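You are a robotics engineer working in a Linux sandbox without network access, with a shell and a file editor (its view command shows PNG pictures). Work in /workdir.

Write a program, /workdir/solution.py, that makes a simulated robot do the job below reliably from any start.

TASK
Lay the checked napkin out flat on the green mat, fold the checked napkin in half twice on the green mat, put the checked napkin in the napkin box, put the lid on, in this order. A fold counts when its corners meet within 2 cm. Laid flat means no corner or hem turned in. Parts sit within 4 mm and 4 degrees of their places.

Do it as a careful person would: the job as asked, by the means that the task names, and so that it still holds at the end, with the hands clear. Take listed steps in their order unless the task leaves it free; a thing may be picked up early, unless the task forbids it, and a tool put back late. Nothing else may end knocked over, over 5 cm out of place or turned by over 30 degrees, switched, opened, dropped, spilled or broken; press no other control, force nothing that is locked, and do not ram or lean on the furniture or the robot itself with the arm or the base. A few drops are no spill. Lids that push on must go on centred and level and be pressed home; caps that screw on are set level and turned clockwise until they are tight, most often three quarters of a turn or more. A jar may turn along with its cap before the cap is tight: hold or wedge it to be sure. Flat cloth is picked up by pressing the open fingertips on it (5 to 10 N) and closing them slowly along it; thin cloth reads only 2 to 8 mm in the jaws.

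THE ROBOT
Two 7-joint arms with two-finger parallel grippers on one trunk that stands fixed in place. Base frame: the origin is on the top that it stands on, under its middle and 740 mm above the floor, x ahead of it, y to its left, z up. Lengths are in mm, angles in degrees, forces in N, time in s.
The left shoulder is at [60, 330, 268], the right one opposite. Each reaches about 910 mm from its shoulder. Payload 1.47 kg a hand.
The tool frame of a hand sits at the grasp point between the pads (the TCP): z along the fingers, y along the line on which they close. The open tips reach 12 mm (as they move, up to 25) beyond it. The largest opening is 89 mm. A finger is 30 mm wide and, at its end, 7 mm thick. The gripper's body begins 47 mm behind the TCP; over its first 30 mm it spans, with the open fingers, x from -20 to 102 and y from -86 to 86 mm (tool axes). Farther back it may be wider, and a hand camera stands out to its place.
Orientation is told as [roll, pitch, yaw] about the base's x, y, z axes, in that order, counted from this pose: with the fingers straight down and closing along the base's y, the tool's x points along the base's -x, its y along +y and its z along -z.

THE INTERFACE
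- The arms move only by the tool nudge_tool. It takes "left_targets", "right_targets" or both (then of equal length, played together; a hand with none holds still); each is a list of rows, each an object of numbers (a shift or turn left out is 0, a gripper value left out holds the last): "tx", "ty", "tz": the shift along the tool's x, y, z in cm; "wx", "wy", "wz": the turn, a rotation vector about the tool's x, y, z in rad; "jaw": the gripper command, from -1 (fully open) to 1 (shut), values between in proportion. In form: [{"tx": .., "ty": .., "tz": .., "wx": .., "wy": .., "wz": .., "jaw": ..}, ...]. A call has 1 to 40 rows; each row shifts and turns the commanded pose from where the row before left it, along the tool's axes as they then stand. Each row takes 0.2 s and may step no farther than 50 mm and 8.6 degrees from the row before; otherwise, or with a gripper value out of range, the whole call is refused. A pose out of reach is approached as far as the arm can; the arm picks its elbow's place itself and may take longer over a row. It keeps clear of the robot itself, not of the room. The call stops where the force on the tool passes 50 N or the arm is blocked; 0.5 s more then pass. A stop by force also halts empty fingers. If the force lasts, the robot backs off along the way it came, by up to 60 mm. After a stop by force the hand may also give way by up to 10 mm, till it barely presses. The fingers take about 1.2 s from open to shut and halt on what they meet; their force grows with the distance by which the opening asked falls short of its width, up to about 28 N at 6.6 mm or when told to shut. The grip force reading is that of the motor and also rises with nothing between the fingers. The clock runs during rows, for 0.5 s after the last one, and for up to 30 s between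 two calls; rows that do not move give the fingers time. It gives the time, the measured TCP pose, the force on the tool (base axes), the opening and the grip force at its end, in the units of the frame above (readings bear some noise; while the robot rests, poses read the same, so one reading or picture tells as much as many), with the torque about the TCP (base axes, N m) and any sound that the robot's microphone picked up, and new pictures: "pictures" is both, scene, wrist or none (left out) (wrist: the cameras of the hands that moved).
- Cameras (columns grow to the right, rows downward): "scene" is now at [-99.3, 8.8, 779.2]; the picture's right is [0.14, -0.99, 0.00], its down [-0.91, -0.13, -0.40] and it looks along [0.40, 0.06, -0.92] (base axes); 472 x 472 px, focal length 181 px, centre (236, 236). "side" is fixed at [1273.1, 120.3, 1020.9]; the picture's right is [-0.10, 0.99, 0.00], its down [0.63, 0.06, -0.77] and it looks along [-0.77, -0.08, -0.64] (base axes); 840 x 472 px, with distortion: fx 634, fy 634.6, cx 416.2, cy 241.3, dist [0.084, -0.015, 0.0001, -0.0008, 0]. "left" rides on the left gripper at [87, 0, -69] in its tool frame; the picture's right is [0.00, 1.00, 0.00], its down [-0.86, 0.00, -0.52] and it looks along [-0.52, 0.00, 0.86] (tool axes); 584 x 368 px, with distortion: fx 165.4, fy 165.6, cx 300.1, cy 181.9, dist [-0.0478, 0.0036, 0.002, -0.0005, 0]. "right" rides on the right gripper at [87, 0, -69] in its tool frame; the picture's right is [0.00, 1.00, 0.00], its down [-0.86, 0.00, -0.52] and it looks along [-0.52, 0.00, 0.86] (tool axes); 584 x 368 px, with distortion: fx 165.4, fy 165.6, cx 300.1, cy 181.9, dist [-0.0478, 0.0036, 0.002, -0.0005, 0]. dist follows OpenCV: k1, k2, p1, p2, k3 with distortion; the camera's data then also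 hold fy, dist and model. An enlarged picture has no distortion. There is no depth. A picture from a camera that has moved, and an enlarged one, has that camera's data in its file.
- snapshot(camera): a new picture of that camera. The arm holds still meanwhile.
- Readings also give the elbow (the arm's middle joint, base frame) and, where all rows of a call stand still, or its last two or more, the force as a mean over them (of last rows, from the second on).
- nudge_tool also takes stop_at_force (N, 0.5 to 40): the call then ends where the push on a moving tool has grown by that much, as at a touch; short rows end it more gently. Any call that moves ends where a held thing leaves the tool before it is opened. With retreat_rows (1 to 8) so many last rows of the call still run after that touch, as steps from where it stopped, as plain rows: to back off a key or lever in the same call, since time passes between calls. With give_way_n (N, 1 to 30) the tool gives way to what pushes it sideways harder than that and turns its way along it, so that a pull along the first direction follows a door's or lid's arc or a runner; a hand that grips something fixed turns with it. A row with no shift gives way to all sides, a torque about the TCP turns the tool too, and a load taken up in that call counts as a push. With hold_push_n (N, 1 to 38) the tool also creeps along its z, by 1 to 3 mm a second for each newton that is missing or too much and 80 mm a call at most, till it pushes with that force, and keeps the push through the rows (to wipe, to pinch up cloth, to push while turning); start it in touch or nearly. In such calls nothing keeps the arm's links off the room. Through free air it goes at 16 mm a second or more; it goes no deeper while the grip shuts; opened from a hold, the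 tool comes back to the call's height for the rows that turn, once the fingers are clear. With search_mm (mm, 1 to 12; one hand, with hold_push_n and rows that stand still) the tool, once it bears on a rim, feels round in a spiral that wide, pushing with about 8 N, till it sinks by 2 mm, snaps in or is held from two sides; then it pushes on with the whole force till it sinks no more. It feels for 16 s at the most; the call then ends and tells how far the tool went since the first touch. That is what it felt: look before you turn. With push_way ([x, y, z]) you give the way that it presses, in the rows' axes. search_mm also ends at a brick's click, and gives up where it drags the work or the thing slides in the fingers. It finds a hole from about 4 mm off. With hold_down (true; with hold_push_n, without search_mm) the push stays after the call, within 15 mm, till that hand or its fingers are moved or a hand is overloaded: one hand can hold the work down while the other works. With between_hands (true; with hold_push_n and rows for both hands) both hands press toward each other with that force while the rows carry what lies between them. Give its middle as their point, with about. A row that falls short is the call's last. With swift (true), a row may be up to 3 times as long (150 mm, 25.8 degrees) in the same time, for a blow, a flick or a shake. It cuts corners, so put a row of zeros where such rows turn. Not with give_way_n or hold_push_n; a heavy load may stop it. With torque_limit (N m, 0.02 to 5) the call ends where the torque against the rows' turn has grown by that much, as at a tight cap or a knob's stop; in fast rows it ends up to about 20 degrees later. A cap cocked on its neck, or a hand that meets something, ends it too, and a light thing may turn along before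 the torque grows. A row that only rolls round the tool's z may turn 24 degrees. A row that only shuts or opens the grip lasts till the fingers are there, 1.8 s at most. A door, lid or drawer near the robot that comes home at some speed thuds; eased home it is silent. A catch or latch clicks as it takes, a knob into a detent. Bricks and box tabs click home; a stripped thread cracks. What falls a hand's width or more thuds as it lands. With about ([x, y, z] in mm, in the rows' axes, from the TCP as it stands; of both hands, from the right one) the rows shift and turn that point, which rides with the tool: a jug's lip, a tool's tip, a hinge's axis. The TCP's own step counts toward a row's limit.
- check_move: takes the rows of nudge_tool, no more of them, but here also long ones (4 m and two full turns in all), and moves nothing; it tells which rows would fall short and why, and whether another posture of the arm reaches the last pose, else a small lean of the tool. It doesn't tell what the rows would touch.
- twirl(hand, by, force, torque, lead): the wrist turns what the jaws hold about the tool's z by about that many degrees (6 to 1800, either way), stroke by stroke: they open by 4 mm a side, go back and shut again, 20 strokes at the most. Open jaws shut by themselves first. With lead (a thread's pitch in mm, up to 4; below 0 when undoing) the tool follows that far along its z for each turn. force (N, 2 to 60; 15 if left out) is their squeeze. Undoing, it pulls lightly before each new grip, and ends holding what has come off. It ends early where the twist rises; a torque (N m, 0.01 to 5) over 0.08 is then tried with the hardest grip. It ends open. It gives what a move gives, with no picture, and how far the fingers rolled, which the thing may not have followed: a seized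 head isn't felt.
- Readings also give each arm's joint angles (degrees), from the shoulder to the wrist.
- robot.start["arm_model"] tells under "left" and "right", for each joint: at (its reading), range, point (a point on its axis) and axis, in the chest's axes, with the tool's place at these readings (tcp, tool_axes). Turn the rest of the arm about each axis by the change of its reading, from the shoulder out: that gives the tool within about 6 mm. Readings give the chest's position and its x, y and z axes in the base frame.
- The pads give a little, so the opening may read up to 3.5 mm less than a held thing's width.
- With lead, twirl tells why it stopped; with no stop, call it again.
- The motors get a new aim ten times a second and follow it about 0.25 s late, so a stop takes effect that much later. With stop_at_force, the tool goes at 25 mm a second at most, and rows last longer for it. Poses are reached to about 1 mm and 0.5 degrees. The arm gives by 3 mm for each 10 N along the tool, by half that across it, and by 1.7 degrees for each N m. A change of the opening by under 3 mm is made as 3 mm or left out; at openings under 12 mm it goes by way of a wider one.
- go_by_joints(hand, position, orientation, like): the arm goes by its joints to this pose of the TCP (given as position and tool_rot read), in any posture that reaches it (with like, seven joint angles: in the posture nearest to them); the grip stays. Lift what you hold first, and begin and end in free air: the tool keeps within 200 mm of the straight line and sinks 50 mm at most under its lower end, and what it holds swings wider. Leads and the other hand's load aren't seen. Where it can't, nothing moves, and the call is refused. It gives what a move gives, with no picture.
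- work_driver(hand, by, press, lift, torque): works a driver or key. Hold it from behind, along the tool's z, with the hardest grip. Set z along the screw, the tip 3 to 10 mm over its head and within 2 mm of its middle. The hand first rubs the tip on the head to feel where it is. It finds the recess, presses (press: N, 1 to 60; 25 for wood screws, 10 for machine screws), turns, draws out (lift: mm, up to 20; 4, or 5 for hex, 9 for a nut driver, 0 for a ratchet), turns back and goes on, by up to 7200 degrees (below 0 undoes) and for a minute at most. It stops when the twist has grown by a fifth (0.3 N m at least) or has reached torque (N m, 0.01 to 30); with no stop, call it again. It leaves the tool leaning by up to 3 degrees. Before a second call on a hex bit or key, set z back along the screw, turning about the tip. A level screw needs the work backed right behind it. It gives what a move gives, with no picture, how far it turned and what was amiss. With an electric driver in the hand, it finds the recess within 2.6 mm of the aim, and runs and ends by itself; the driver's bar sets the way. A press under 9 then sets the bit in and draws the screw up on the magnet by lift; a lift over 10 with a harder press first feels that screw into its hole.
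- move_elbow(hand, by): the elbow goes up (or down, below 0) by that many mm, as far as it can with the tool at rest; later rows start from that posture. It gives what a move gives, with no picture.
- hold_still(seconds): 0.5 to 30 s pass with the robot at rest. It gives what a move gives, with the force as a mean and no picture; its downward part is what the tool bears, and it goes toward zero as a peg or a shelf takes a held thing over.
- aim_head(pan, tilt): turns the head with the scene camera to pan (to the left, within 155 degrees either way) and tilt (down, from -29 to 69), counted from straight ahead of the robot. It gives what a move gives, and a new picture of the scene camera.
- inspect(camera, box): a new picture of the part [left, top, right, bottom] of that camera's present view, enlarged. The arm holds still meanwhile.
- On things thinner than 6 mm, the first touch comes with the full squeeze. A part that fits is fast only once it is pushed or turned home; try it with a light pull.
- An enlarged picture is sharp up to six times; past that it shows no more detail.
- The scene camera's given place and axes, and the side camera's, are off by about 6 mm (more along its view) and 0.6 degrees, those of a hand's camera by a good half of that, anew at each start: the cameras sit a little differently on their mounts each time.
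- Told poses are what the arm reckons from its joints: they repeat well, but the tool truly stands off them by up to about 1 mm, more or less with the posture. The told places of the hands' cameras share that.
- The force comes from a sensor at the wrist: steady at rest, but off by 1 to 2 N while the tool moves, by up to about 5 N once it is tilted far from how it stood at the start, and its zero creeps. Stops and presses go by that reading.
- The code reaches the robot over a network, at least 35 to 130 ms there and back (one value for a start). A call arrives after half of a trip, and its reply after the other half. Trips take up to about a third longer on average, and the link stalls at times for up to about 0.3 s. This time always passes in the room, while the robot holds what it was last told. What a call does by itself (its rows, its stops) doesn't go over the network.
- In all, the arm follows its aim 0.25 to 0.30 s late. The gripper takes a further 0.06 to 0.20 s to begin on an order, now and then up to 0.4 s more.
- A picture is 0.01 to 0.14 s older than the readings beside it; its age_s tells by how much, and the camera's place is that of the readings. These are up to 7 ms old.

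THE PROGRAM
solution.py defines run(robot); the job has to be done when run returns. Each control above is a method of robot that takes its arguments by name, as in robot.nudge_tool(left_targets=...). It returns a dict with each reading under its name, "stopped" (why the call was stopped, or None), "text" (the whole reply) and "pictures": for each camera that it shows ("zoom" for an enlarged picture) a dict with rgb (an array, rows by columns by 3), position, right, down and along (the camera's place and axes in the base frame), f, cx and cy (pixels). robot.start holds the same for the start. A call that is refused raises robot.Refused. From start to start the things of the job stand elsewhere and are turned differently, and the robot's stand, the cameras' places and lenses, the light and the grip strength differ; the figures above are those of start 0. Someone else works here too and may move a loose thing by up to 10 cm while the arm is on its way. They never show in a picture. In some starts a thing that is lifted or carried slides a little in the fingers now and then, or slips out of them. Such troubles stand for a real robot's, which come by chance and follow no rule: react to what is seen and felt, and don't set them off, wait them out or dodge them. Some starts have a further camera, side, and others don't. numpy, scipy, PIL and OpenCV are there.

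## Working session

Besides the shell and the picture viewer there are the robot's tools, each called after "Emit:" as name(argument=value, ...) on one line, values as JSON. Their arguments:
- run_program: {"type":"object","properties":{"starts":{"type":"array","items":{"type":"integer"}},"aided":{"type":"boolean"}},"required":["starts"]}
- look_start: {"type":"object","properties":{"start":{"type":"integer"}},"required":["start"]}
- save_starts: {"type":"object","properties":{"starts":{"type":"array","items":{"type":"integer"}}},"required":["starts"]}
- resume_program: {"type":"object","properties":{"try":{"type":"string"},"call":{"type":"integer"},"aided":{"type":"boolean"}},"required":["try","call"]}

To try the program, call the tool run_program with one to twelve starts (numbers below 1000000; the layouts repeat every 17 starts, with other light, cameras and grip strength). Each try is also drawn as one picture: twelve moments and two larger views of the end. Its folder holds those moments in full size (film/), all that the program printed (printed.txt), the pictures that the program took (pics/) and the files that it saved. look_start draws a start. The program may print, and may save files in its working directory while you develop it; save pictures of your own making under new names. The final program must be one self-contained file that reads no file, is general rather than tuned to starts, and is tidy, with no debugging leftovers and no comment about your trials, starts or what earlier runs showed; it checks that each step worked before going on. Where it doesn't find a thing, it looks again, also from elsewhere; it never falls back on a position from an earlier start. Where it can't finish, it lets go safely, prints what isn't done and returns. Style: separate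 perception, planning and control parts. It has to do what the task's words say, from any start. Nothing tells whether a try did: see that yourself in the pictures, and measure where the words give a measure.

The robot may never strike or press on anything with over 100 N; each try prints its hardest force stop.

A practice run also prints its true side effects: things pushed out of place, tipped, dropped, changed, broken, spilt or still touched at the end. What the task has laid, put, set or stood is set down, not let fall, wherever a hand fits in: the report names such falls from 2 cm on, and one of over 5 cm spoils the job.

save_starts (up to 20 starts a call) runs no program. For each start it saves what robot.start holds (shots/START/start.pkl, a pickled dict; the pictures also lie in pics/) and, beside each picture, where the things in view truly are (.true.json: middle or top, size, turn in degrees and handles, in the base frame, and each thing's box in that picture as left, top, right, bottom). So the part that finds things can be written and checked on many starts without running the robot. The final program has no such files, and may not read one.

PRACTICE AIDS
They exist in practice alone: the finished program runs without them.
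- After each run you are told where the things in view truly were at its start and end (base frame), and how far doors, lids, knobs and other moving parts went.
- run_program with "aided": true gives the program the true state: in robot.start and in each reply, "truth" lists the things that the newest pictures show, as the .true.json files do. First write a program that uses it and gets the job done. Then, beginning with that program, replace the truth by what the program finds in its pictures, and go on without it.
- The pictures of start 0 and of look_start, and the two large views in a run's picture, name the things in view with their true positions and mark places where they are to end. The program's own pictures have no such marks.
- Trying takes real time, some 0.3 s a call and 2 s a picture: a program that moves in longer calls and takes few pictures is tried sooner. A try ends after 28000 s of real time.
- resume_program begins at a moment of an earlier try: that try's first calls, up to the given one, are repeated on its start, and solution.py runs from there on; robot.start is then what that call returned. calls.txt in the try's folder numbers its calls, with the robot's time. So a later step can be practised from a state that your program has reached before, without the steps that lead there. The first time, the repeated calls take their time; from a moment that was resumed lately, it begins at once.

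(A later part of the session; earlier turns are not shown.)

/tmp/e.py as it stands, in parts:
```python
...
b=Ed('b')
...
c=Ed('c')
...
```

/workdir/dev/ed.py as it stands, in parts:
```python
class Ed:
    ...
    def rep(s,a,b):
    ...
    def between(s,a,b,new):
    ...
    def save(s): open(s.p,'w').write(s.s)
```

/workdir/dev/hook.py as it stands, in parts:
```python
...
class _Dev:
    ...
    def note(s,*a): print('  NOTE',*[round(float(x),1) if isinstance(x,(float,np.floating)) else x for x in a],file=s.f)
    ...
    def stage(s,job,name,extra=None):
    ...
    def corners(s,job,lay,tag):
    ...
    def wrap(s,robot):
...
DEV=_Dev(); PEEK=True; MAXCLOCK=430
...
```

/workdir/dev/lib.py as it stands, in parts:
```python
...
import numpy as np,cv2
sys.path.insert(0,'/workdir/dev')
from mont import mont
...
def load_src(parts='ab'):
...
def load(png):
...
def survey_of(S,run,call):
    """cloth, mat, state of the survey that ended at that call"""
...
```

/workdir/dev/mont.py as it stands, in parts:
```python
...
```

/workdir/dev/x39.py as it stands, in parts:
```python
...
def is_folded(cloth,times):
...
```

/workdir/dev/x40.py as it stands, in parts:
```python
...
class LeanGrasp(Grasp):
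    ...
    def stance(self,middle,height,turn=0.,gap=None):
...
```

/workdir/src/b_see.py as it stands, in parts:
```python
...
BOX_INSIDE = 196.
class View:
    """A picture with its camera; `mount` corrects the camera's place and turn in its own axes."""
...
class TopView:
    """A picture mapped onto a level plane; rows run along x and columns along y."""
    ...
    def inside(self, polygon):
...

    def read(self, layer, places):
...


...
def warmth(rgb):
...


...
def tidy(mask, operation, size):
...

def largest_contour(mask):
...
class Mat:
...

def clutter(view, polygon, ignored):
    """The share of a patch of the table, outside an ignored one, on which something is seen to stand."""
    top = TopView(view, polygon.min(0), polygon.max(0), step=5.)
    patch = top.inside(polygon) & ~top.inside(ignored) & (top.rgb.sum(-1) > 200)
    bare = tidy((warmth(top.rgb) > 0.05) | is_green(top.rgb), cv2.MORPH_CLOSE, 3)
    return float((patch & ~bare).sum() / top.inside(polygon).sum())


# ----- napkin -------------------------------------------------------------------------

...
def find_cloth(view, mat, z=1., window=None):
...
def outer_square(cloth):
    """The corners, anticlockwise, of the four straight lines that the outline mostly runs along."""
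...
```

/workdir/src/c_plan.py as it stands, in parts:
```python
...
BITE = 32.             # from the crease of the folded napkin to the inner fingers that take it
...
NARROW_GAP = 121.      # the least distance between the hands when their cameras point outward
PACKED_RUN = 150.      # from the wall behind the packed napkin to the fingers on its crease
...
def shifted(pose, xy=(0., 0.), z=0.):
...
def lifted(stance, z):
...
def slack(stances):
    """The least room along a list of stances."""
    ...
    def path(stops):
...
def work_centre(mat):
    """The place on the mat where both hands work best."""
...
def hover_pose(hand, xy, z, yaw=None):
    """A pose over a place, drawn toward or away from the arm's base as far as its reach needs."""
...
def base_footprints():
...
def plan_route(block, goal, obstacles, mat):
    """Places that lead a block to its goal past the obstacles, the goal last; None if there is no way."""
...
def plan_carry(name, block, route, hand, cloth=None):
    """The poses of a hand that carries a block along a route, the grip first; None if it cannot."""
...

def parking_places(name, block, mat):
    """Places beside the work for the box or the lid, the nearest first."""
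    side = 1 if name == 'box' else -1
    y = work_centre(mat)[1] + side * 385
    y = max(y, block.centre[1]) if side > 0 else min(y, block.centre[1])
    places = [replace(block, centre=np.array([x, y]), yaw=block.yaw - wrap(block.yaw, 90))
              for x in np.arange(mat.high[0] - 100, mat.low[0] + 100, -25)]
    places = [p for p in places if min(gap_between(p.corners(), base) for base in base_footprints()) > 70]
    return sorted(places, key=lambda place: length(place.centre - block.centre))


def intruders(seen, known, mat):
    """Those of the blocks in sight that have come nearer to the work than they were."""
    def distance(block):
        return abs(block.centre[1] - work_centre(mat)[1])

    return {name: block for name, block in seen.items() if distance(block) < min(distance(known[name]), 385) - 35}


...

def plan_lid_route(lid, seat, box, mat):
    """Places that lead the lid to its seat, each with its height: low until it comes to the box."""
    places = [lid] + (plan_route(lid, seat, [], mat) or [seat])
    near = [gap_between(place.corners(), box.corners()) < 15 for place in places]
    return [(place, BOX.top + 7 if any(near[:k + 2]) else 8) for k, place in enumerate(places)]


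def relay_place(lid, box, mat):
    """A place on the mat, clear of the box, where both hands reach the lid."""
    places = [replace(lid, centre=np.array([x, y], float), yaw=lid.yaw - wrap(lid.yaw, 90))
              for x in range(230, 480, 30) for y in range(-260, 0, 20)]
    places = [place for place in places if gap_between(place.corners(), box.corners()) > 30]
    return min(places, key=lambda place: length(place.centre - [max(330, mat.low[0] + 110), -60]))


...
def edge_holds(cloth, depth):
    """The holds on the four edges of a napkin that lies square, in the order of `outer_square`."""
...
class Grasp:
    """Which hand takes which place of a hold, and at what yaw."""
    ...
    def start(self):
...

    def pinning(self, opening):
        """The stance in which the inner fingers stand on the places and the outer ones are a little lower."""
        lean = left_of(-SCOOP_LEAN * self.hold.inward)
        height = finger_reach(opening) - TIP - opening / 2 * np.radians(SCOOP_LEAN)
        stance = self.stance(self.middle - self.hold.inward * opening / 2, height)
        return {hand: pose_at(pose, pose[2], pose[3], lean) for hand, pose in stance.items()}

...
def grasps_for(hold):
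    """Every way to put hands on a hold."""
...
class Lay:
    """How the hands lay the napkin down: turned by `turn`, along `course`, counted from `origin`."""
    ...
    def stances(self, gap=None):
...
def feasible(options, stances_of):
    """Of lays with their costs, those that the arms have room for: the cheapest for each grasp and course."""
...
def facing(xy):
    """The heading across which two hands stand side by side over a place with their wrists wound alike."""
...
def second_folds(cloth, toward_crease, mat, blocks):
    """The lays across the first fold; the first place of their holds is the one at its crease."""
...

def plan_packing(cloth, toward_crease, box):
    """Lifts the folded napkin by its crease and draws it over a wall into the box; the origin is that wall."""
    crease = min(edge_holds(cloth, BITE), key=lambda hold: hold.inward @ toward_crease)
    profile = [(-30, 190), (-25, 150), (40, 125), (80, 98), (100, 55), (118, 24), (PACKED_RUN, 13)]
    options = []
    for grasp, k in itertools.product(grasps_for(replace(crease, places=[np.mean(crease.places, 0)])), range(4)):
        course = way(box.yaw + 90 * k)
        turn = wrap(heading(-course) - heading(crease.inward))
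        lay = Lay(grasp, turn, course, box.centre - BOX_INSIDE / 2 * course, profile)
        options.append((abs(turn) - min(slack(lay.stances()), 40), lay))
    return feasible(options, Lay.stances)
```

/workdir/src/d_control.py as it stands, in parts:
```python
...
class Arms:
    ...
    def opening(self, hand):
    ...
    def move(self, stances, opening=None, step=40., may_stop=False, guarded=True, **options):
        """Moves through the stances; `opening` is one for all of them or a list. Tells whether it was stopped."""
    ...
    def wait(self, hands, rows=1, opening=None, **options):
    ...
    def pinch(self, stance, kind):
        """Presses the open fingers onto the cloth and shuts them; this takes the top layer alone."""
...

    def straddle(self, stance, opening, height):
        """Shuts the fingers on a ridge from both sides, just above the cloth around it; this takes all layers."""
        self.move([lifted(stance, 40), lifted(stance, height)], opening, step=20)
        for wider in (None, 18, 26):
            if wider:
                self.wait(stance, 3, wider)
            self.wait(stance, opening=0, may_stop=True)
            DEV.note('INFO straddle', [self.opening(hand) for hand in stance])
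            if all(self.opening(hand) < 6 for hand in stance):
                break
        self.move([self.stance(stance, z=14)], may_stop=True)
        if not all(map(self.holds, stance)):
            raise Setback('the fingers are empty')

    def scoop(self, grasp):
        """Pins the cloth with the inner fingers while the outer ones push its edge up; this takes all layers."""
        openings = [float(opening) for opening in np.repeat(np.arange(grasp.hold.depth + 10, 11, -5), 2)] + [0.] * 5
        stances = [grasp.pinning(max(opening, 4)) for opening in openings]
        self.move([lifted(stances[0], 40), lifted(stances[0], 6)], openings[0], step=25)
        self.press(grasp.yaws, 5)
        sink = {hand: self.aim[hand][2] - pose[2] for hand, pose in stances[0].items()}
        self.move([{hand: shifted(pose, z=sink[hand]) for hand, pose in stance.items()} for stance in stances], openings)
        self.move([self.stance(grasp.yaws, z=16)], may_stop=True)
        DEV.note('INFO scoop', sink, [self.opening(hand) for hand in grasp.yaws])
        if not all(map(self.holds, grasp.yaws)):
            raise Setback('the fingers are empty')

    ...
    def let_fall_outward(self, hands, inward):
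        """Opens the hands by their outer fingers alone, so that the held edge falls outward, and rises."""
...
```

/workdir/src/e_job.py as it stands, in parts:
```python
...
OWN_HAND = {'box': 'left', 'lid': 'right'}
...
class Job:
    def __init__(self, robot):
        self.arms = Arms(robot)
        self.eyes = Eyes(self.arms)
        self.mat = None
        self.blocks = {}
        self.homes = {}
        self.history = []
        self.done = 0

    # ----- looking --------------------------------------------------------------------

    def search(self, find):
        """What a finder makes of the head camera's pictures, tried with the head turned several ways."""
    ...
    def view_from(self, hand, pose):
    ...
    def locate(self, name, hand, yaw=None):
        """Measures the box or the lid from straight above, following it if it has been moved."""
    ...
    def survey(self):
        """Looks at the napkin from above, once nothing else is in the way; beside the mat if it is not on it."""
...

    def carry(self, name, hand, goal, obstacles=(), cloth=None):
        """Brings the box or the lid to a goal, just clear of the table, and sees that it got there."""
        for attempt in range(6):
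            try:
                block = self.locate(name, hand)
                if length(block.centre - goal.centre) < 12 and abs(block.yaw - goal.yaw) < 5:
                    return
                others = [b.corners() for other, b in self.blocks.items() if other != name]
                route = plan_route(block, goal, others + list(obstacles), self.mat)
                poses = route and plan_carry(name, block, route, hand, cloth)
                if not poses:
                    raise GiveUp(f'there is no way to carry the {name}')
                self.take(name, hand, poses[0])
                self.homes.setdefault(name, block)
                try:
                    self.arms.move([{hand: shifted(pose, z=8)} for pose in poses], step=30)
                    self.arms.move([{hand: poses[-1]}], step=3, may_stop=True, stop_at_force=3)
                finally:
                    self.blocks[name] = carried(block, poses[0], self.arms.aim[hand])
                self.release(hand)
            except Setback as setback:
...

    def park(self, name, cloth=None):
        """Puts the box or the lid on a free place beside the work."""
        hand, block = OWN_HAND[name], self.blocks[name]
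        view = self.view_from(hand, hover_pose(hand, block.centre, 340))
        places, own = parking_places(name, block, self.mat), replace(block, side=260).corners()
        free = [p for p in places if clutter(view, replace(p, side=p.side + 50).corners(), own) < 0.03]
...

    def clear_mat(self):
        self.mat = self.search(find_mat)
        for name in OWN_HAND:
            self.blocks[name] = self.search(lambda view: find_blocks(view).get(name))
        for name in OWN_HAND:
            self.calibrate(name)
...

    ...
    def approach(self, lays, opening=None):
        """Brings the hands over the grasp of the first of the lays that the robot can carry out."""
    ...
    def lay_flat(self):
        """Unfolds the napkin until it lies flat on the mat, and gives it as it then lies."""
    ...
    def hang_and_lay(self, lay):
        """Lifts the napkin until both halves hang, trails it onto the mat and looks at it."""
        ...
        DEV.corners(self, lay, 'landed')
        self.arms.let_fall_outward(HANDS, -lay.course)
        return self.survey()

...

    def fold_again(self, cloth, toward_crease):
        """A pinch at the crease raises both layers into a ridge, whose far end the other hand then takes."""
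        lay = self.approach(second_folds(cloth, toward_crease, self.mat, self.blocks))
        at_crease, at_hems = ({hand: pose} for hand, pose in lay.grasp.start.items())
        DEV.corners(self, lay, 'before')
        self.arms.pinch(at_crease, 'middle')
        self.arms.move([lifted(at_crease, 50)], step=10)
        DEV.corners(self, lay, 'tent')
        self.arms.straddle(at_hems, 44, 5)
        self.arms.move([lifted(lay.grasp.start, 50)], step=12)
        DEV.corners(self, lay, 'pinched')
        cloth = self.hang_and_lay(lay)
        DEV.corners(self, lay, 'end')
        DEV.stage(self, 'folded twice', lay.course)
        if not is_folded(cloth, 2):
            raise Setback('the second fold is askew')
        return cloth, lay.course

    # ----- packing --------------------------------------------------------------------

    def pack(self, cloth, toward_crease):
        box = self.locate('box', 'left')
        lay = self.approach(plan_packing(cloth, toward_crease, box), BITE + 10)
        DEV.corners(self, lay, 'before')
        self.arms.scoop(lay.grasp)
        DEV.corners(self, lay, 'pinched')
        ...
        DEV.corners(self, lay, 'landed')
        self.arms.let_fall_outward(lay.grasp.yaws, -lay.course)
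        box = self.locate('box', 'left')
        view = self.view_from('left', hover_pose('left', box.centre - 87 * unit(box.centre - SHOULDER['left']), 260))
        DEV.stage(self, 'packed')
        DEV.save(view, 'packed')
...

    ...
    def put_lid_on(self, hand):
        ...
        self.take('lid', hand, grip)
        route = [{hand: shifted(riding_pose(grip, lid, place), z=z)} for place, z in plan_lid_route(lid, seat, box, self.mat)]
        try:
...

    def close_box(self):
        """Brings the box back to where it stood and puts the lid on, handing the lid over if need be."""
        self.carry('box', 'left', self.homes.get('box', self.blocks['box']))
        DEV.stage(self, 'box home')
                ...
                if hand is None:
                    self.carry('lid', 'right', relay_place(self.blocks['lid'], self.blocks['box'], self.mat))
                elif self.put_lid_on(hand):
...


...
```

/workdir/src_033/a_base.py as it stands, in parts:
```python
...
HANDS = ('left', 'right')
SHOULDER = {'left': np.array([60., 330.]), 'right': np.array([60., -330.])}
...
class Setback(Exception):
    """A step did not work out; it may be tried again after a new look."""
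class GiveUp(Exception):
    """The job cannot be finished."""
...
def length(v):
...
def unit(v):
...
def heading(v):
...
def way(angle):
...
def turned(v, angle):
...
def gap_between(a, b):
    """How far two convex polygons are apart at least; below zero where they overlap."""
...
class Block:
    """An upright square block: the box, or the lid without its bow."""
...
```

View /workdir/v/m.png

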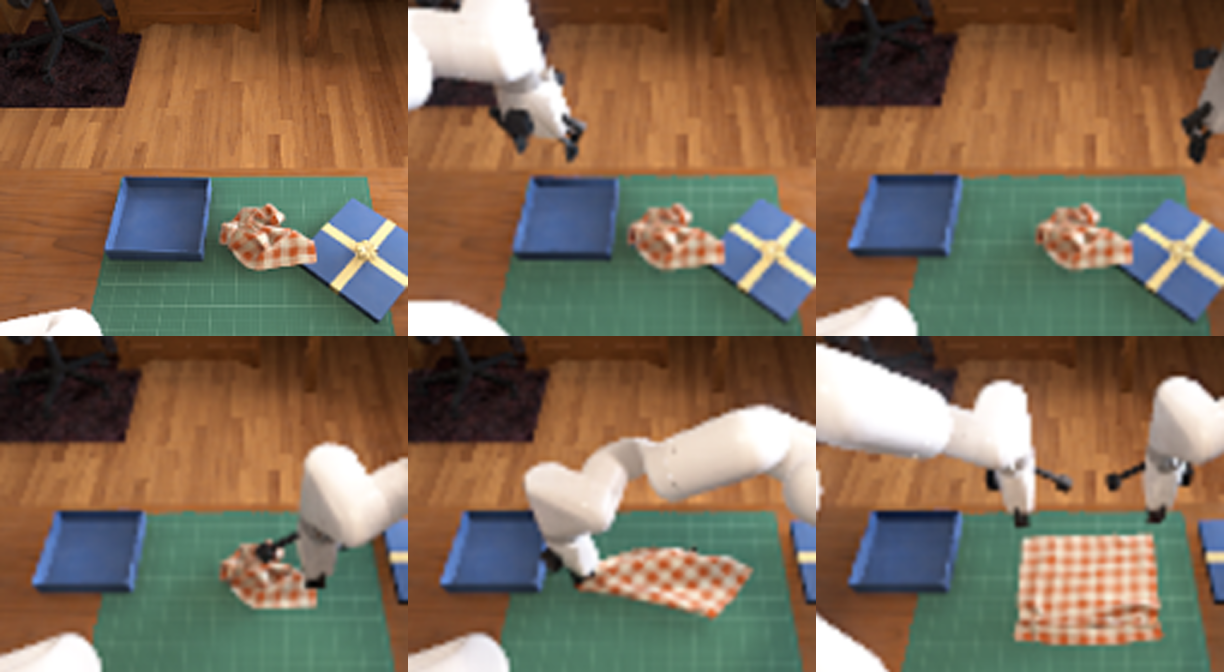

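```bash
cd /workdir; grep -H "TRUE washing" runs/0[23]*_start*/log.txt | sed 's/runs.//; s/.log.txt//' | awk '{print $1,$5,$6,$8}' | sort -t_ -k2 | uniq | head -60; python3 - <<'E'
import glob,json,cv2,numpy as np
for s in range(17):
    T={}
    for f in glob.glob(f'shots/{s}/pics/*.true.json'):
        d=json.load(open(f)); d=d if isinstance(d,list) else d.get('things',d)
        for t in d: T[t['name']]=t
    print(s,T['green mat']['top'][:2],[ (k,v['centre'],v['size'],v['yaw']) for k,v in T.items() if 'tub' in k])
fs=sorted(glob.glob('runs/039_start2/film/*'))
ims=[cv2.resize(cv2.imread(f)[150:310,330:520],None,fx=2.2,fy=2.2,interpolation=cv2.INTER_CUBIC) for f in (fs[1],fs[3],fs[4],fs[5],fs[6],fs[8])]
cv2.imwrite('v/m.png',np.vstack([np.hstack(ims[:3]),np.hstack(ims[3:])]))
E
ls runs/039_start2/pics | sed -n 1,60p | tr '\n' ' '
```

```text
020_start0: [110.0, -670.0, 180.0
021_start0: [110.0, -670.0, 180.0
022_start0: [110.0, -670.0, 180.0
027_start0: [110.0, -670.0, 180.0
028_start0: [110.0, -670.0, 180.0
028_start10: [260.0, -670.0, 180.0
039_start10: [260.0, -670.0, 180.0
039_start11: [204.0, -598.0, 179.0
039_start11: [210.0, -570.0, 180.0
021_start12: [110.0, -620.0, 180.0
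022_start12: [110.0, -620.0, 180.0
027_start12: [110.0, -620.0, 180.0
028_start12: [110.0, -620.0, 180.0
039_start13: [210.0, -620.0, 180.0
020_start14: [260.0, -720.0, 180.0
021_start14: [260.0, -720.0, 180.0
022_start14: [260.0, -720.0, 180.0
027_start14: [260.0, -720.0, 180.0
039_start14: [260.0, -720.0, 180.0
020_start15: [310.0, -770.0, 180.0
021_start15: [310.0, -770.0, 180.0
022_start15: [310.0, -770.0, 180.0
027_start15: [310.0, -770.0, 180.0
039_start16: [310.0, -770.0, 180.0
028_start1: [207.0, -597.0, 178.0
039_start1: [207.0, -598.0, 178.0
027_start1: [207.0, -600.0, 178.0
027_start1: [210.0, -570.0, 180.0
028_start1: [210.0, -570.0, 180.0
039_start1: [210.0, -570.0, 180.0
027_start2: [210.0, -520.0, 180.0
028_start2: [210.0, -520.0, 180.0
039_start2: [210.0, -520.0, 180.0
039_start2: [214.0, -572.0, 165.0
028_start2: [222.0, -571.0, 163.0
029_start2: [222.0, -571.0, 163.0
031_start2: [222.0, -571.0, 163.0
038_start2: [222.0, -571.0, 163.0
027_start2: [222.0, -574.0, 163.0
020_start3: [160.0, -570.0, 180.0
021_start3: [160.0, -570.0, 180.0
022_start3: [160.0, -570.0, 180.0
027_start3: [160.0, -570.0, 180.0
028_start3: [160.0, -570.0, 180.0
039_start3: [160.0, -570.0, 180.0
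027_start3: [160.0, -589.0, 175.0
039_start3: [160.0, -589.0, 175.0
028_start3: [160.0, -590.0, 175.0
022_start3: [161.0, -591.0, 174.0
020_start4: [110.0, -520.0, 180.0
021_start4: [110.0, -520.0, 180.0
022_start4: [110.0, -520.0, 180.0
027_start4: [110.0, -520.0, 180.0
028_start4: [110.0, -520.0, 180.0
039_start4: [110.0, -520.0, 180.0
028_start4: [121.0, -566.0, 165.0
039_start4: [121.0, -566.0, 165.0
021_start4: [122.0, -565.0, 165.0
022_start4: [123.0, -567.0, 165.0
027_start4: [123.0, -569.0, 164.0
0 [265.0, -100.0] []
1 [365.0, 0.0] []
2 [365.0, 50.0] []
3 [315.0, 0.0] []
4 [265.0, 50.0] []
5 [365.0, -50.0] []
6 [415.0, -150.0] []
7 [415.0, 0.0] []
8 [315.0, -50.0] []
9 [315.0, -50.0] []
10 [415.0, -100.0] []
11 [365.0, 0.0] []
12 [265.0, -50.0] []
13 [365.0, -50.0] []
14 [415.0, -150.0] []
15 [465.0, -200.0] []
16 [465.0, -200.0] []
000_left.json 000_left.png 000_right.json 000_right.png 000_scene.json 000_scene.png 000_side.json 000_side.png 003_scene.json 003_scene.png 005_scene.json 005_scene.png 007_scene.json 007_scene.png 009_left.json 009_left.png 010_zoom.json 010_zoom.png 013_left.json 013_left.png 014_zoom.json 014_zoom.png 016_left.json 016_left.png 017_zoom.json 017_zoom.png 020_left.json 020_left.png 021_zoom.json 021_zoom.png 023_left.json 023_left.png 024_zoom.json 024_zoom.png 027_right.json 027_right.png 028_zoom.json 028_zoom.png 030_right.json 030_right.png 031_zoom.json 031_zoom.png 034_right.json 034_right.png 035_zoom.json 035_zoom.png 037_right.json 037_right.png 039_zoom.json 039_zoom.png 041_right.json 041_right.png 042_zoom.json 042_zoom.png 045_right.json 045_right.png 047_left.json 047_left.png 050_left.json 050_left.png 
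```

View /workdir/v/m.png

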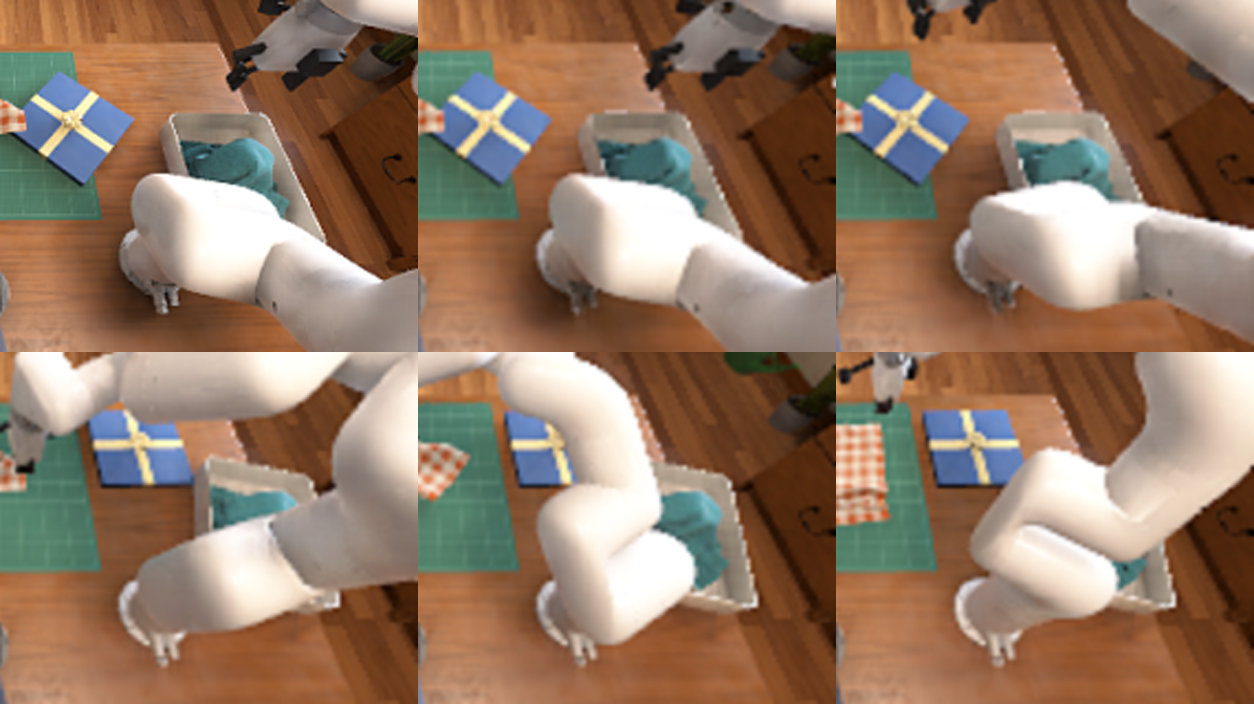

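```bash
cd /workdir; cat dev/lib.py; cat > dev/t_tub.py <<'E'
import sys; sys.path.insert(0,'/workdir/dev')
from lib import *
globals().update(load_src('abc'))
import glob,re
ims=[]
for r in sys.argv[1:]:
    L=open(f'runs/{r}/log.txt').read().split('\n')
    n=next(int(re.match(r'\[(\d+)',L[i+1]).group(1)) for i,l in enumerate(L) if re.search(r'r:\[ *\S+ +\S+ +3(39|40)\.',l) and 'snaps' in L[i+1] and int(re.match(r'\[(\d+)',l).group(1))>45)
    f=sorted(glob.glob(f'runs/{r}/pics/{n-1:03d}_right.png')+glob.glob(f'runs/{r}/pics/{n:03d}_right.png'))[0]
    v=View(load(f)); t=TopView(v,(-30,-800),(760,-50),step=3.)
    w=warmth(t.rgb)
    ims.append(np.hstack([t.rgb[::-1,::-1,::-1],cv2.applyColorMap(np.clip(w*600+60,0,255).astype(np.uint8),cv2.COLORMAP_JET)[::-1,::-1]]).astype(np.uint8))
    cv2.putText(ims[-1],r,(3,15),0,0.5,(255,255,255),1)
while len(ims)%3: ims.append(ims[0]*0)
cv2.imwrite('v/m.png',np.vstack([np.hstack(ims[i:i+3]) for i in range(0,len(ims),3)]))
E
python3 dev/t_tub.py 039_start{1,2,3,4,5,7,8,10,11,13,14,16}
```

```text
import sys,os,glob,json,pickle
import numpy as np,cv2
sys.path.insert(0,'/workdir/dev')
from mont import mont
np.set_printoptions(precision=1,suppress=True,linewidth=200)
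def load_src(parts='ab'):
    src=''.join(open(f).read() for f in sorted(glob.glob('/workdir/src/[%s]_*.py'%parts)))
    import types; m=types.ModuleType('S'); sys.modules['S']=m
    class D:
        def __getattr__(s,k): return lambda *a,**k:None
    m.DEV=D(); exec(compile(src,'src','exec'),m.__dict__); return m
def load(png):
    p=json.load(open(png[:-4]+'.json')); p['rgb']=cv2.imread(png)[:,:,::-1].copy(); return p
def draw(cloth,marks=(),crop=None):
    t=cloth.top; im=np.ascontiguousarray(np.clip(t.rgb,0,255).astype(np.uint8)[::-1,::-1,::-1]); H,W=im.shape[:2]
    px=lambda p:(int(round(W-1-(p[1]-t.low[1])/t.step)),int(round(H-1-(p[0]-t.low[0])/t.step)))
    for p in cloth.outline[::2]: cv2.circle(im,px(p),0,(255,0,255),-1)
    for c in cloth.corners:
        col=(0,0,255) if c.quality>0.4 else (255,0,0)
        cv2.circle(im,px(c.place),4,col,1); cv2.putText(im,'%d'%(c.quality*100),px(c.place-c.inward*22+[-6,14]),0,0.6,col,2)
    for p in marks: cv2.drawMarker(im,px(p),(0,0,0),cv2.MARKER_CROSS,14,2)
    return im

def survey_of(S,run,call):
    """cloth, mat, state of the survey that ended at that call"""
    clock,st,mounts,aim=pickle.load(open(f'/workdir/runs/{run}/state_{call:04d}.pkl','rb'))
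    mat=S.Mat(**st['mat']); n=pic_of(run,call)
    return S.find_cloth(S.View(load(n),mounts['right']),mat),mat,st,mounts,aim
def pic_of(run,call):
    L=[l for l in open(f'/workdir/runs/{run}/log.txt') if l.startswith('[') and l.split()[3].startswith('inspe')]
    k=[int(l.split()[0][1:]) for l in L].index(call)
    return sorted(glob.glob(f'/workdir/runs/{run}/pics/*_zoom.png'))[k]Traceback (most recent call last):
  File "/workdir/dev/t_tub.py", line 3, in <module>
    globals().update(load_src('abc'))
    ~~~~~~~~~~~~~~~~^^^^^^^^^^^^^^^^^
TypeError: 'module' object is not iterable
```

View /workdir/v/m.png

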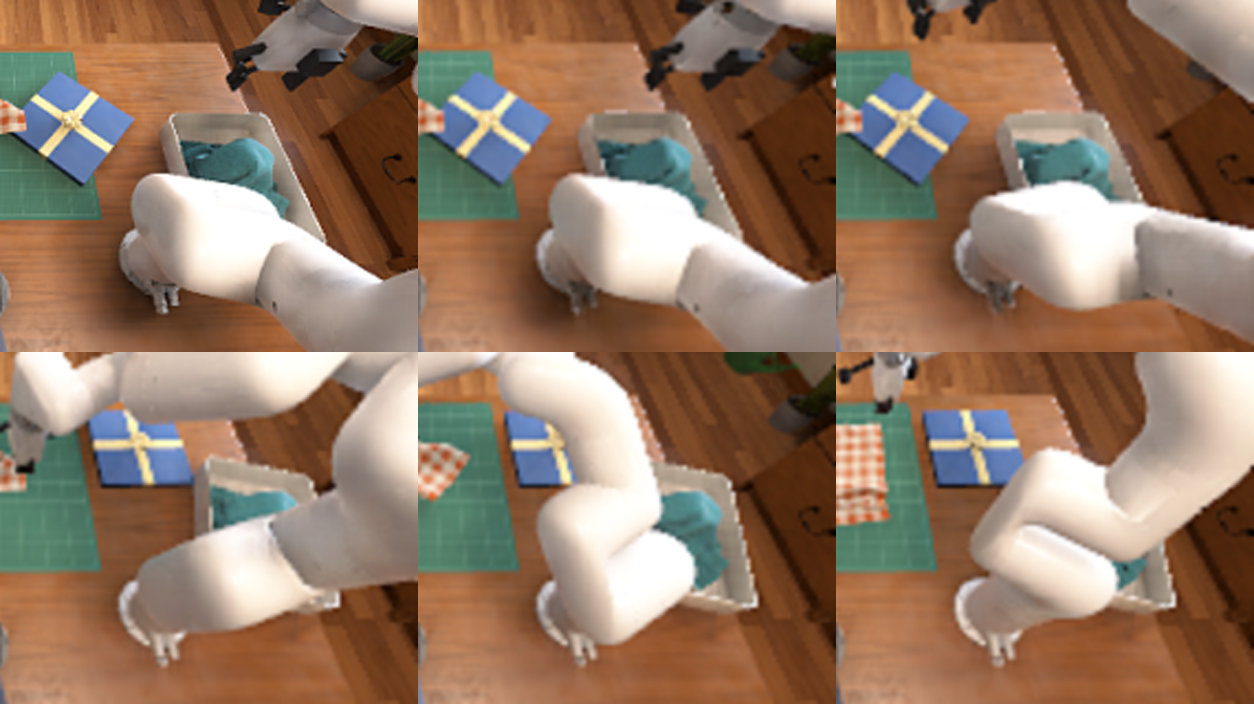

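```bash
cd /workdir; sed -i "s/globals().update(load_src('abc'))/globals().update({k:v for k,v in load_src('abc').__dict__.items() if k[0]!='_'})/" dev/t_tub.py; python3 dev/t_tub.py 039_start{1,2,3,4,5,7,8,10,11,13,14,16} && echo ok
```

```text
Traceback (most recent call last):
  File "/workdir/dev/t_tub.py", line 9, in <module>
    f=sorted(glob.glob(f'runs/{r}/pics/{n-1:03d}_right.png')+glob.glob(f'runs/{r}/pics/{n:03d}_right.png'))[0]
      ~~~~~~~~~~~~~~~~~~~~~~~~~~~~~~~~~~~~~~~~~~~~~~~~~~~~~~~~~~~~~~~~~~~~~~~~~~~~~~~~~~~~~~~~~~~~~~~~~~~~~^^^
IndexError: list index out of range
```

```bash
cd /workdir; python3 - <<'E'
s=open('dev/t_tub.py').read()
a=s.index("    L=open"); b=s.index("    v=View")
s=s[:a]+"""    f=[f for f in sorted(glob.glob(f'runs/{r}/pics/*_right.png')) if abs(json.load(open(f[:-4]+'.json'))['position'][2]-409)<4][2]
"""+s[b:]
open('dev/t_tub.py','w').write(s)
E
python3 dev/t_tub.py 039_start{1,2,3,4,5,7,8,10,11,13,14,16} && echo ok
```

```text
ok
```

View /workdir/v/m.png

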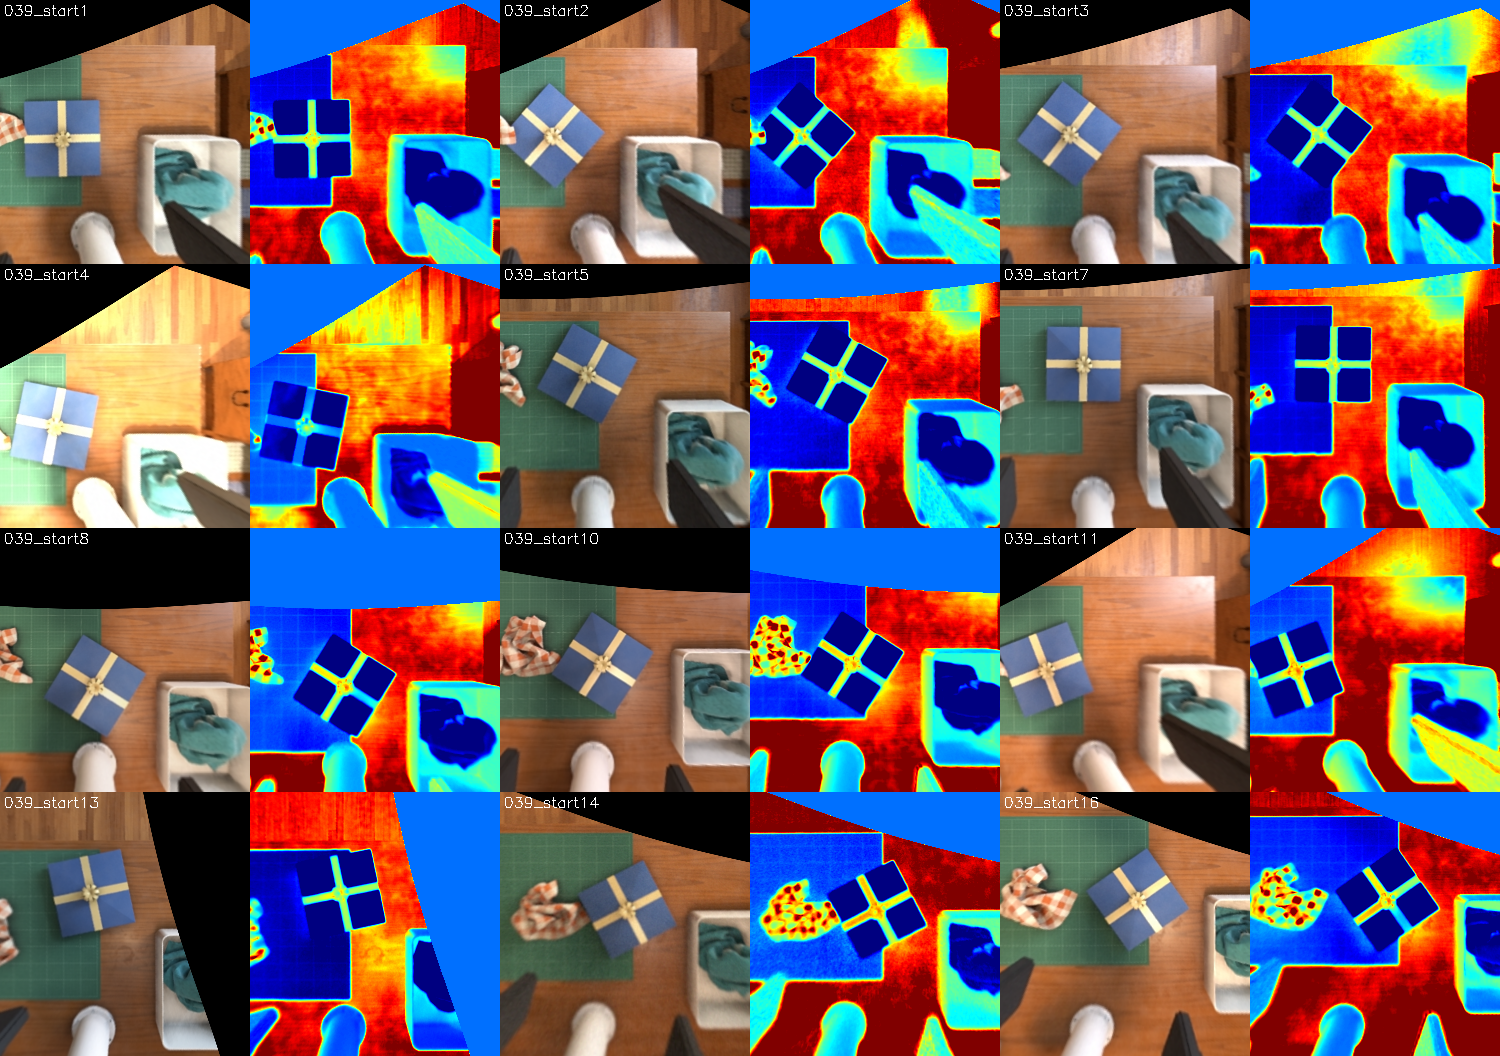

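```bash
cd /workdir; cp -r src src_056; cat dev/ed.py; cat > dev/e57.py <<'E'
from ed import Ed
Ed('b').between("def clutter(view, polygon, ignored):", "# ----- napkin ---", '''def find_clutter(view, mat, block):
    """The convex outlines of the other things that stand on the wood round a block."""
    top = TopView(view, (110, block.centre[1] - 450), (mat.high[0] + 30, block.centre[1] + 450), step=4.)
    wood = top.seen & ~top.inside(replace(block, side=block.side + 50).corners())
    wood &= np.maximum(mat.low - top.xy, top.xy - mat.high).max(-1) > 16
    for shoulder in SHOULDER.values():
        wood &= np.linalg.norm(top.xy - shoulder, axis=-1) > 110
    tint, light = warmth(top.rgb), top.rgb.sum(-1)
    tint = tint / np.percentile(tint[wood], 70)
    pale = tidy(wood & (tint < 0.5) & (light > 0.5 * np.median(light[wood])), cv2.MORPH_CLOSE, 3)
    count, labels = cv2.connectedComponents(tidy(pale, cv2.MORPH_OPEN, 3).astype(np.uint8))
    blobs = [tidy(labels == k, cv2.MORPH_DILATE, 7) for k in range(1, count) if (tint[labels == k] < 0.2).sum() > 40]
    return [top.places(cv2.approxPolyDP(cv2.convexHull(largest_contour(blob)), 1, True)) for blob in blobs]


''').save()
Ed('c').between("def parking_places(", "def intruders(", '''def parking_places(name, block, mat, obstacles):
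    """Free places beside the work for the box or the lid, the best first."""
    side = 1 if name == 'box' else -1
    far = max(side * work_centre(mat)[1] + 385, side * block.centre[1])
    places = [replace(block, centre=np.array([x, side * y]), yaw=block.yaw - wrap(block.yaw, 90))
              for x in np.arange(mat.high[0] - 90, mat.low[0] + 100, -20) for y in np.arange(far, far - 130, -20)]
    places = [place for place in places if all(gap_between(place.corners(), thing) > 10 for thing in obstacles)
              and min(gap_between(place.corners(), base) for base in base_footprints()) > 70]
    return sorted(places, key=lambda place: length(place.centre - block.centre) - 5 * side * place.centre[1])


''').rep('''def plan_lid_route(lid, seat, box, mat):''','''def plan_lid_route(lid, seat, box, obstacles, mat):''').rep("plan_route(lid, seat, [], mat)","plan_route(lid, seat, obstacles, mat)"
).rep('''    def pinning(self, opening):''','''    def moved(self, shift):
        return Grasp(replace(self.hold, places=[place + shift for place in self.hold.places]), self.yaws)

    def pinning(self, opening):'''
).between("def plan_packing(", None, '''def crease_hold(cloth, toward_crease):
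    """The hold for two hands side by side on the last crease."""
    hold = min(edge_holds(cloth, BITE), key=lambda edge: edge.inward @ toward_crease)
    middle, half = np.mean(hold.places, 0), unit(hold.places[1] - hold.places[0]) * (NARROW_GAP / 2 + 0.1)
    return replace(hold, places=[middle - half, middle + half])


def plan_packing(hold, box):
    """Lifts the folded napkin by its crease and draws it over a wall into the box; the origin is that wall."""
    profile = [(-30, 190), (-25, 150), (40, 125), (80, 98), (100, 55), (118, 24), (PACKED_RUN, 13)]
    options = []
    for grasp, k in itertools.product(grasps_for(hold), range(4)):
        course = way(box.yaw + 90 * k)
        turn = wrap(heading(-course) - heading(hold.inward))
        options.append((abs(turn), Lay(grasp, turn, course, box.centre - BOX_INSIDE / 2 * course, profile)))
    return feasible(options, Lay.stances)


def packing_places(cloth, hold, box, mat):
    """Places for the box beside the folded napkin at which both hands can fill it, the nearest first."""
    for shift in sorted(itertools.product(range(-60, 61, 30), range(200, 300, 15)), key=length):
        centre = cloth.centre + shift
        place = replace(box, centre=centre, yaw=box.yaw + wrap(facing(centre) - box.yaw, 90))
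        if gap_between(place.corners(), outer_square(cloth)) > 25 and place.corners()[:, 0].max() < mat.high[0] + 25:
            if any(slack(lay.stances()) > 10 for lay in plan_packing(hold, place)):
                yield place
''').save()
Ed('d').between("    def straddle(", "    def scoop(", '''    def shut_on_ridge(self, hand):
        """Shuts the fingers on a ridge from both sides, again where a wad has wedged them; this takes all layers."""
        for wider in (None, 18, 26):
            if wider:
                self.wait([hand], 3, wider)
            self.wait([hand], opening=0, may_stop=True)
            DEV.note('INFO ridge', self.opening(hand))
            if self.opening(hand) < 6:
                return

''').save()
Ed('e').rep("        self.homes = {}\n","        self.homes = {}\n        self.clutter = []\n"
).rep('''    def carry(self, name, hand, goal, obstacles=(), cloth=None):
        """Brings the box or the lid to a goal, just clear of the table, and sees that it got there."""
''','''    def way_to(self, name, hand, goal, cloth=None):
        """The poses of a hand that carries the box or the lid to a goal; None if there are none."""
        others = [block.corners() for other, block in self.blocks.items() if other != name]
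        route = plan_route(self.blocks[name], goal, others + self.clutter, self.mat)
        return route and plan_carry(name, self.blocks[name], route, hand, cloth)

    def carry(self, name, hand, goals, cloth=None):
        """Brings the box or the lid, just clear of the table, to the first goal within reach, and sees it there."""
        goal = next((goal for goal in goals if self.way_to(name, hand, goal, cloth)), None)
        if goal is None:
            raise GiveUp(f'there is no place for the {name}')
''').rep('''                others = [b.corners() for other, b in self.blocks.items() if other != name]
                route = plan_route(block, goal, others + list(obstacles), self.mat)
                poses = route and plan_carry(name, block, route, hand, cloth)
''','''                poses = self.way_to(name, hand, goal, cloth)
''').between("    def park(self, name, cloth=None):","    def clear_mat(",'''    def park(self, name, cloth=None):
        """Puts the box or the lid on a free place beside the work."""
        self.carry(name, OWN_HAND[name], parking_places(name, self.blocks[name], self.mat, self.clutter), cloth)

''').rep('''        for name in OWN_HAND:
            self.park(name, find_cloth(overview, self.mat))
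''','''        for name, hand in OWN_HAND.items():
            around = self.view_from(hand, hover_pose(hand, self.blocks[name].centre, 340))
            self.clutter += find_clutter(around, self.mat, self.blocks[name])
            DEV.note('clutter', [c.tolist() for c in self.clutter])
            self.park(name, find_cloth(overview, self.mat))
''').between("    def fold_again(", "    # ----- packing",'''    def fold_again(self, cloth, toward_crease):
        """A pinch at the crease raises both layers into a ridge; towing it makes its far end steep for the other hand."""
        arms, lay = self.arms, self.approach(second_folds(cloth, toward_crease, self.mat, self.blocks))
        (leader, at_crease), (follower, at_hems) = lay.grasp.start.items()
        tow = 18 * unit(at_crease[:2] - at_hems[:2])
        DEV.corners(self, lay, 'before')
        arms.pinch({leader: at_crease}, 'middle')
        arms.move([{leader: shifted(at_crease, z=45), follower: shifted(at_hems, z=10)}], step=12)
        arms.wait([follower], opening=40)
        arms.move([arms.stance(HANDS, tow)], step=8)
        lay = replace(lay, grasp=lay.grasp.moved(tow))
        DEV.corners(self, lay, 'tent')
        arms.shut_on_ridge(follower)
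        arms.move([lifted(lay.grasp.start, 50)], step=12)
        DEV.corners(self, lay, 'pinched')
        if not all(map(arms.holds, HANDS)):
            raise Setback('the fingers are empty')
        cloth = self.hang_and_lay(lay)
        DEV.corners(self, lay, 'end')
        DEV.stage(self, 'folded twice', (lay.course, turned(-unit(tow), lay.turn)))
        if not is_folded(cloth, 2):
            raise Setback('the second fold is askew')
        return cloth, lay.course

''').rep('''        box = self.locate('box', 'left')
        lay = self.approach(plan_packing(cloth, toward_crease, box), BITE + 10)
''','''        """Sets the box beside the folded napkin and lays the napkin into it with both hands."""
        hold = crease_hold(cloth, toward_crease)
        self.carry('box', 'left', packing_places(cloth, hold, self.blocks['box'], self.mat), cloth)
        hold = crease_hold(self.survey(), toward_crease)
        lay = self.approach(plan_packing(hold, self.blocks['box']), BITE + 10)
''').rep("self.arms.let_fall_outward(lay.grasp.yaws, -lay.course)\n        box","self.arms.let_fall_outward(HANDS, -lay.course)\n        box"
).rep("DEV.stage(self, 'packed')","DEV.stage(self, 'packed', lay.course)"
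).rep('''                self.done = 0
                cloth = self.lay_flat()
''','''                if self.done == 3:
                    self.park('box')
                self.done = 0
                cloth = self.lay_flat()
''').rep("plan_lid_route(lid, seat, box, self.mat)]","plan_lid_route(lid, seat, box, self.clutter, self.mat)]"
).rep("self.carry('box', 'left', self.homes.get('box', self.blocks['box']))","self.carry('box', 'left', [self.homes.get('box', self.blocks['box'])])"
).rep("self.carry('lid', 'right', relay_place(self.blocks['lid'], self.blocks['box'], self.mat))","self.carry('lid', 'right', relay_places(self.blocks['lid'], self.blocks['box'], self.mat))").save()
Ed('c').rep('''def relay_place(lid, box, mat):
    """A place on the mat, clear of the box, where both hands reach the lid."""''','''def relay_places(lid, box, mat):
    """Places on the mat, clear of the box, where both hands reach the lid; the best first."""''').rep("    return min(places, key=lambda place: length(place.centre - [max(330","    return sorted(places, key=lambda place: length(place.centre - [max(330").save()
E
cd dev; PYTHONPATH=. python3 e57.py
```

```text
class Ed:
    def __init__(s,name):
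        import glob; s.p=glob.glob(f'/workdir/src/{name}_*.py')[0]; s.s=open(s.p).read()
    def rep(s,a,b):
        assert s.s.count(a)==1,(s.s.count(a),a); s.s=s.s.replace(a,b); return s
    def between(s,a,b,new):
        i=s.s.index(a); j=s.s.index(b,i+1) if b else len(s.s); s.s=s.s[:i]+new+s.s[j:]; return s
    def save(s): open(s.p,'w').write(s.s)
```

```bash
cd /workdir; cat > dev/t_tub.py <<'E'
import sys; sys.path.insert(0,'/workdir/dev')
from lib import *
S=load_src('abc'); globals().update({k:v for k,v in S.__dict__.items() if k[0]!='_'})
import glob,re,time
ims=[]
for r in sys.argv[1:]:
    clock,st,mounts,aim=pickle.load(open(sorted(glob.glob(f'runs/{r}/state_*.pkl'))[0],'rb')); mat=Mat(**st['mat'])
    row=[]
    for name,hand in (('box','left'),('lid','right')):
        f=[f for f in sorted(glob.glob(f'runs/{r}/pics/*_{hand}.png')) if abs(json.load(open(f[:-4]+'.json'))['position'][2]-409)<4][2]
        v=View(load(f),mounts[hand]); b=Block(**st['homes'].get(name,st['blocks'][name]))
        C=find_clutter(v,mat,b); t0=time.time()
        P=parking_places(name,b,mat,C); route=None
        for k,p in enumerate(P):
            route=plan_route(b,p,C,mat)
            if route and plan_carry(name,b,route,hand): break
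        print(r,name,len(C),b.centre,'->',p.centre,k,len(route),round(time.time()-t0,1))
        t=TopView(v,(-30,-800 if name=='lid' else -50),(760,-50 if name=='lid' else 700),step=3.)
        im=np.ascontiguousarray(t.rgb[::-1,::-1,::-1].astype(np.uint8)); H,W=im.shape[:2]
        px=lambda P:np.int32([[W-1-(q[1]-t.low[1])/3,H-1-(q[0]-t.low[0])/3] for q in P])
        for c in C: cv2.polylines(im,[px(c)],True,(0,0,255),1)
        for q in route[1::2]: cv2.polylines(im,[px(q.corners())],True,(0,255,255),1)
        row.append(im)
    ims.append(np.hstack(row)); cv2.putText(ims[-1],r,(3,15),0,0.5,(255,255,255),1)
while len(ims)%3: ims.append(ims[0]*0)
cv2.imwrite('v/m.png',np.vstack([np.hstack(ims[i:i+3]) for i in range(0,len(ims),3)]))
E
python3 dev/t_tub.py 039_start{1,2,3,4,5,7,8,10,11,13,14,16} && echo ok
cat > dev/t_pack.py <<'E'
import sys; sys.path.insert(0,'/workdir/dev')
from lib import *
S=load_src('abc'); globals().update({k:v for k,v in S.__dict__.items() if k[0]!='_'})
import re,time
for f in sorted(glob.glob('runs/039_start*/log.txt')):
    m=re.search(r'STAGE folded twice call (\d+)',open(f).read())
    if not m: continue
    r=f.split('/')[1]; cloth,mat,st,mounts,aim=survey_of(S,r,int(m.group(1))); t0=time.time()
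    box=Block(**st['blocks']['box']); hold=crease_hold(cloth,st['extra'])
    p=next(packing_places(cloth,hold,box,mat),None)
    lay=p and next(plan_packing(hold,p))
    print(r,cloth.centre,st['extra'],mat.centre,p and (p.centre,round(p.yaw),round(lay.turn),round(slack(lay.stances()))),round(time.time()-t0,1))
E
python3 dev/t_pack.py
```

```text
039_start1 box 0 [403.8 257.2] -> [401. 385.] 0 8 0.1
039_start1 lid 1 [ 346.4 -241.8] -> [ 481. -385.] 0 8 0.1
039_start2 box 1 [457.3 230.4] -> [461. 385.] 0 8 0.1
039_start2 lid 1 [ 358.5 -208.4] -> [ 481. -385.] 0 16 0.1
039_start3 box 1 [344.8 248.4] -> [350. 385.] 0 8 0.1
039_start3 lid 2 [ 368.5 -260.4] -> [ 430. -385.] 0 8 0.1
039_start4 box 0 [287.9 306.8] -> [322. 385.] 0 8 0.1
039_start4 lid 1 [ 281.2 -212.5] -> [ 382. -385.] 0 16 0.1
039_start5 box 1 [397.1 224.7] -> [401. 385.] 0 8 0.1
039_start5 lid 1 [ 436.4 -314. ] -> [ 441. -385.] 0 8 0.1
039_start7 box 2 [517.6 261.6] -> [509. 385.] 0 8 0.1
039_start7 lid 2 [ 466.2 -303.5] -> [ 529. -385.] 0 16 0.1
039_start8 box 1 [308.9 170.1] -> [307. 385.] 0 8 0.1
039_start8 lid 1 [ 293.5 -331.6] -> [ 327. -385.] 0 8 0.1
039_start10 box 1 [378.3 108.9] -> [429.  364.5] 0 8 0.1
039_start10 lid 1 [ 363.5 -360.5] -> [ 369.  -405.5] 0 8 0.1
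039_start11 box 0 [399.1 248.3] -> [398. 385.] 0 8 0.1
039_start11 lid 2 [ 341.7 -184.5] -> [ 418. -365.] 0 8 0.1
039_start13 box 1 [342.8 153.8] -> [381. 385.] 0 8 0.1
039_start13 lid 2 [ 457.3 -327.5] -> [ 461. -385.] 0 8 0.1
039_start14 box 1 [431.3  60.4] -> [472.  316.5] 0 8 0.1
039_start14 lid 2 [ 410.5 -433.3] -> [ 412.  -453.5] 0 8 0.1
039_start16 box 2 [519.5  38.4] -> [520.  265.5] 0 8 0.1
039_start16 lid 2 [ 537.8 -482.3] -> [ 580.  -504.5] 0 8 0.1
ok
039_start1 [403.8   5.8] [-1.  0.] [366.   0.] None 0.2
039_start10 [406.6  -0.7] [-1.  0.] [ 414.  -100.5] None 0.2
039_start11 [412.2   3.8] [-1.  0.] [364.5   0. ] None 0.2
039_start13 [406.9   1.4] [-1.  0.] [364.5 -49.5] None 0.2
039_start14 [408.7   6.9] [-1.  0.] [ 417.  -148.5] None 0.2
039_start16 [414.2   2.4] [ 1. -0.] [ 465.  -199.5] (array([414.2, 262.4]), 118, 35, 11) 0.1
039_start2 [390.2 -18.2] [1. 0.] [364.5  54. ] (array([390.2, 241.8]), 116, 27, 10) 0.1
039_start3 [409.2  -0.4] [-1.  0.] [315.   -1.5] None 0.1
039_start4 [385.5   7.2] [-1.  0.] [265.5  52.5] None 0.1
039_start5 [411.3   2.1] [1. 0.] [366.  -49.5] (array([411.3, 262.1]), 118, 34, 13) 0.1
039_start7 [409.3   2.9] [-1.  0.] [414.   -1.5] None 0.2
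039_start8 [408.1  -1.3] [-1.  0.] [313.5 -51. ] None 0.1
```

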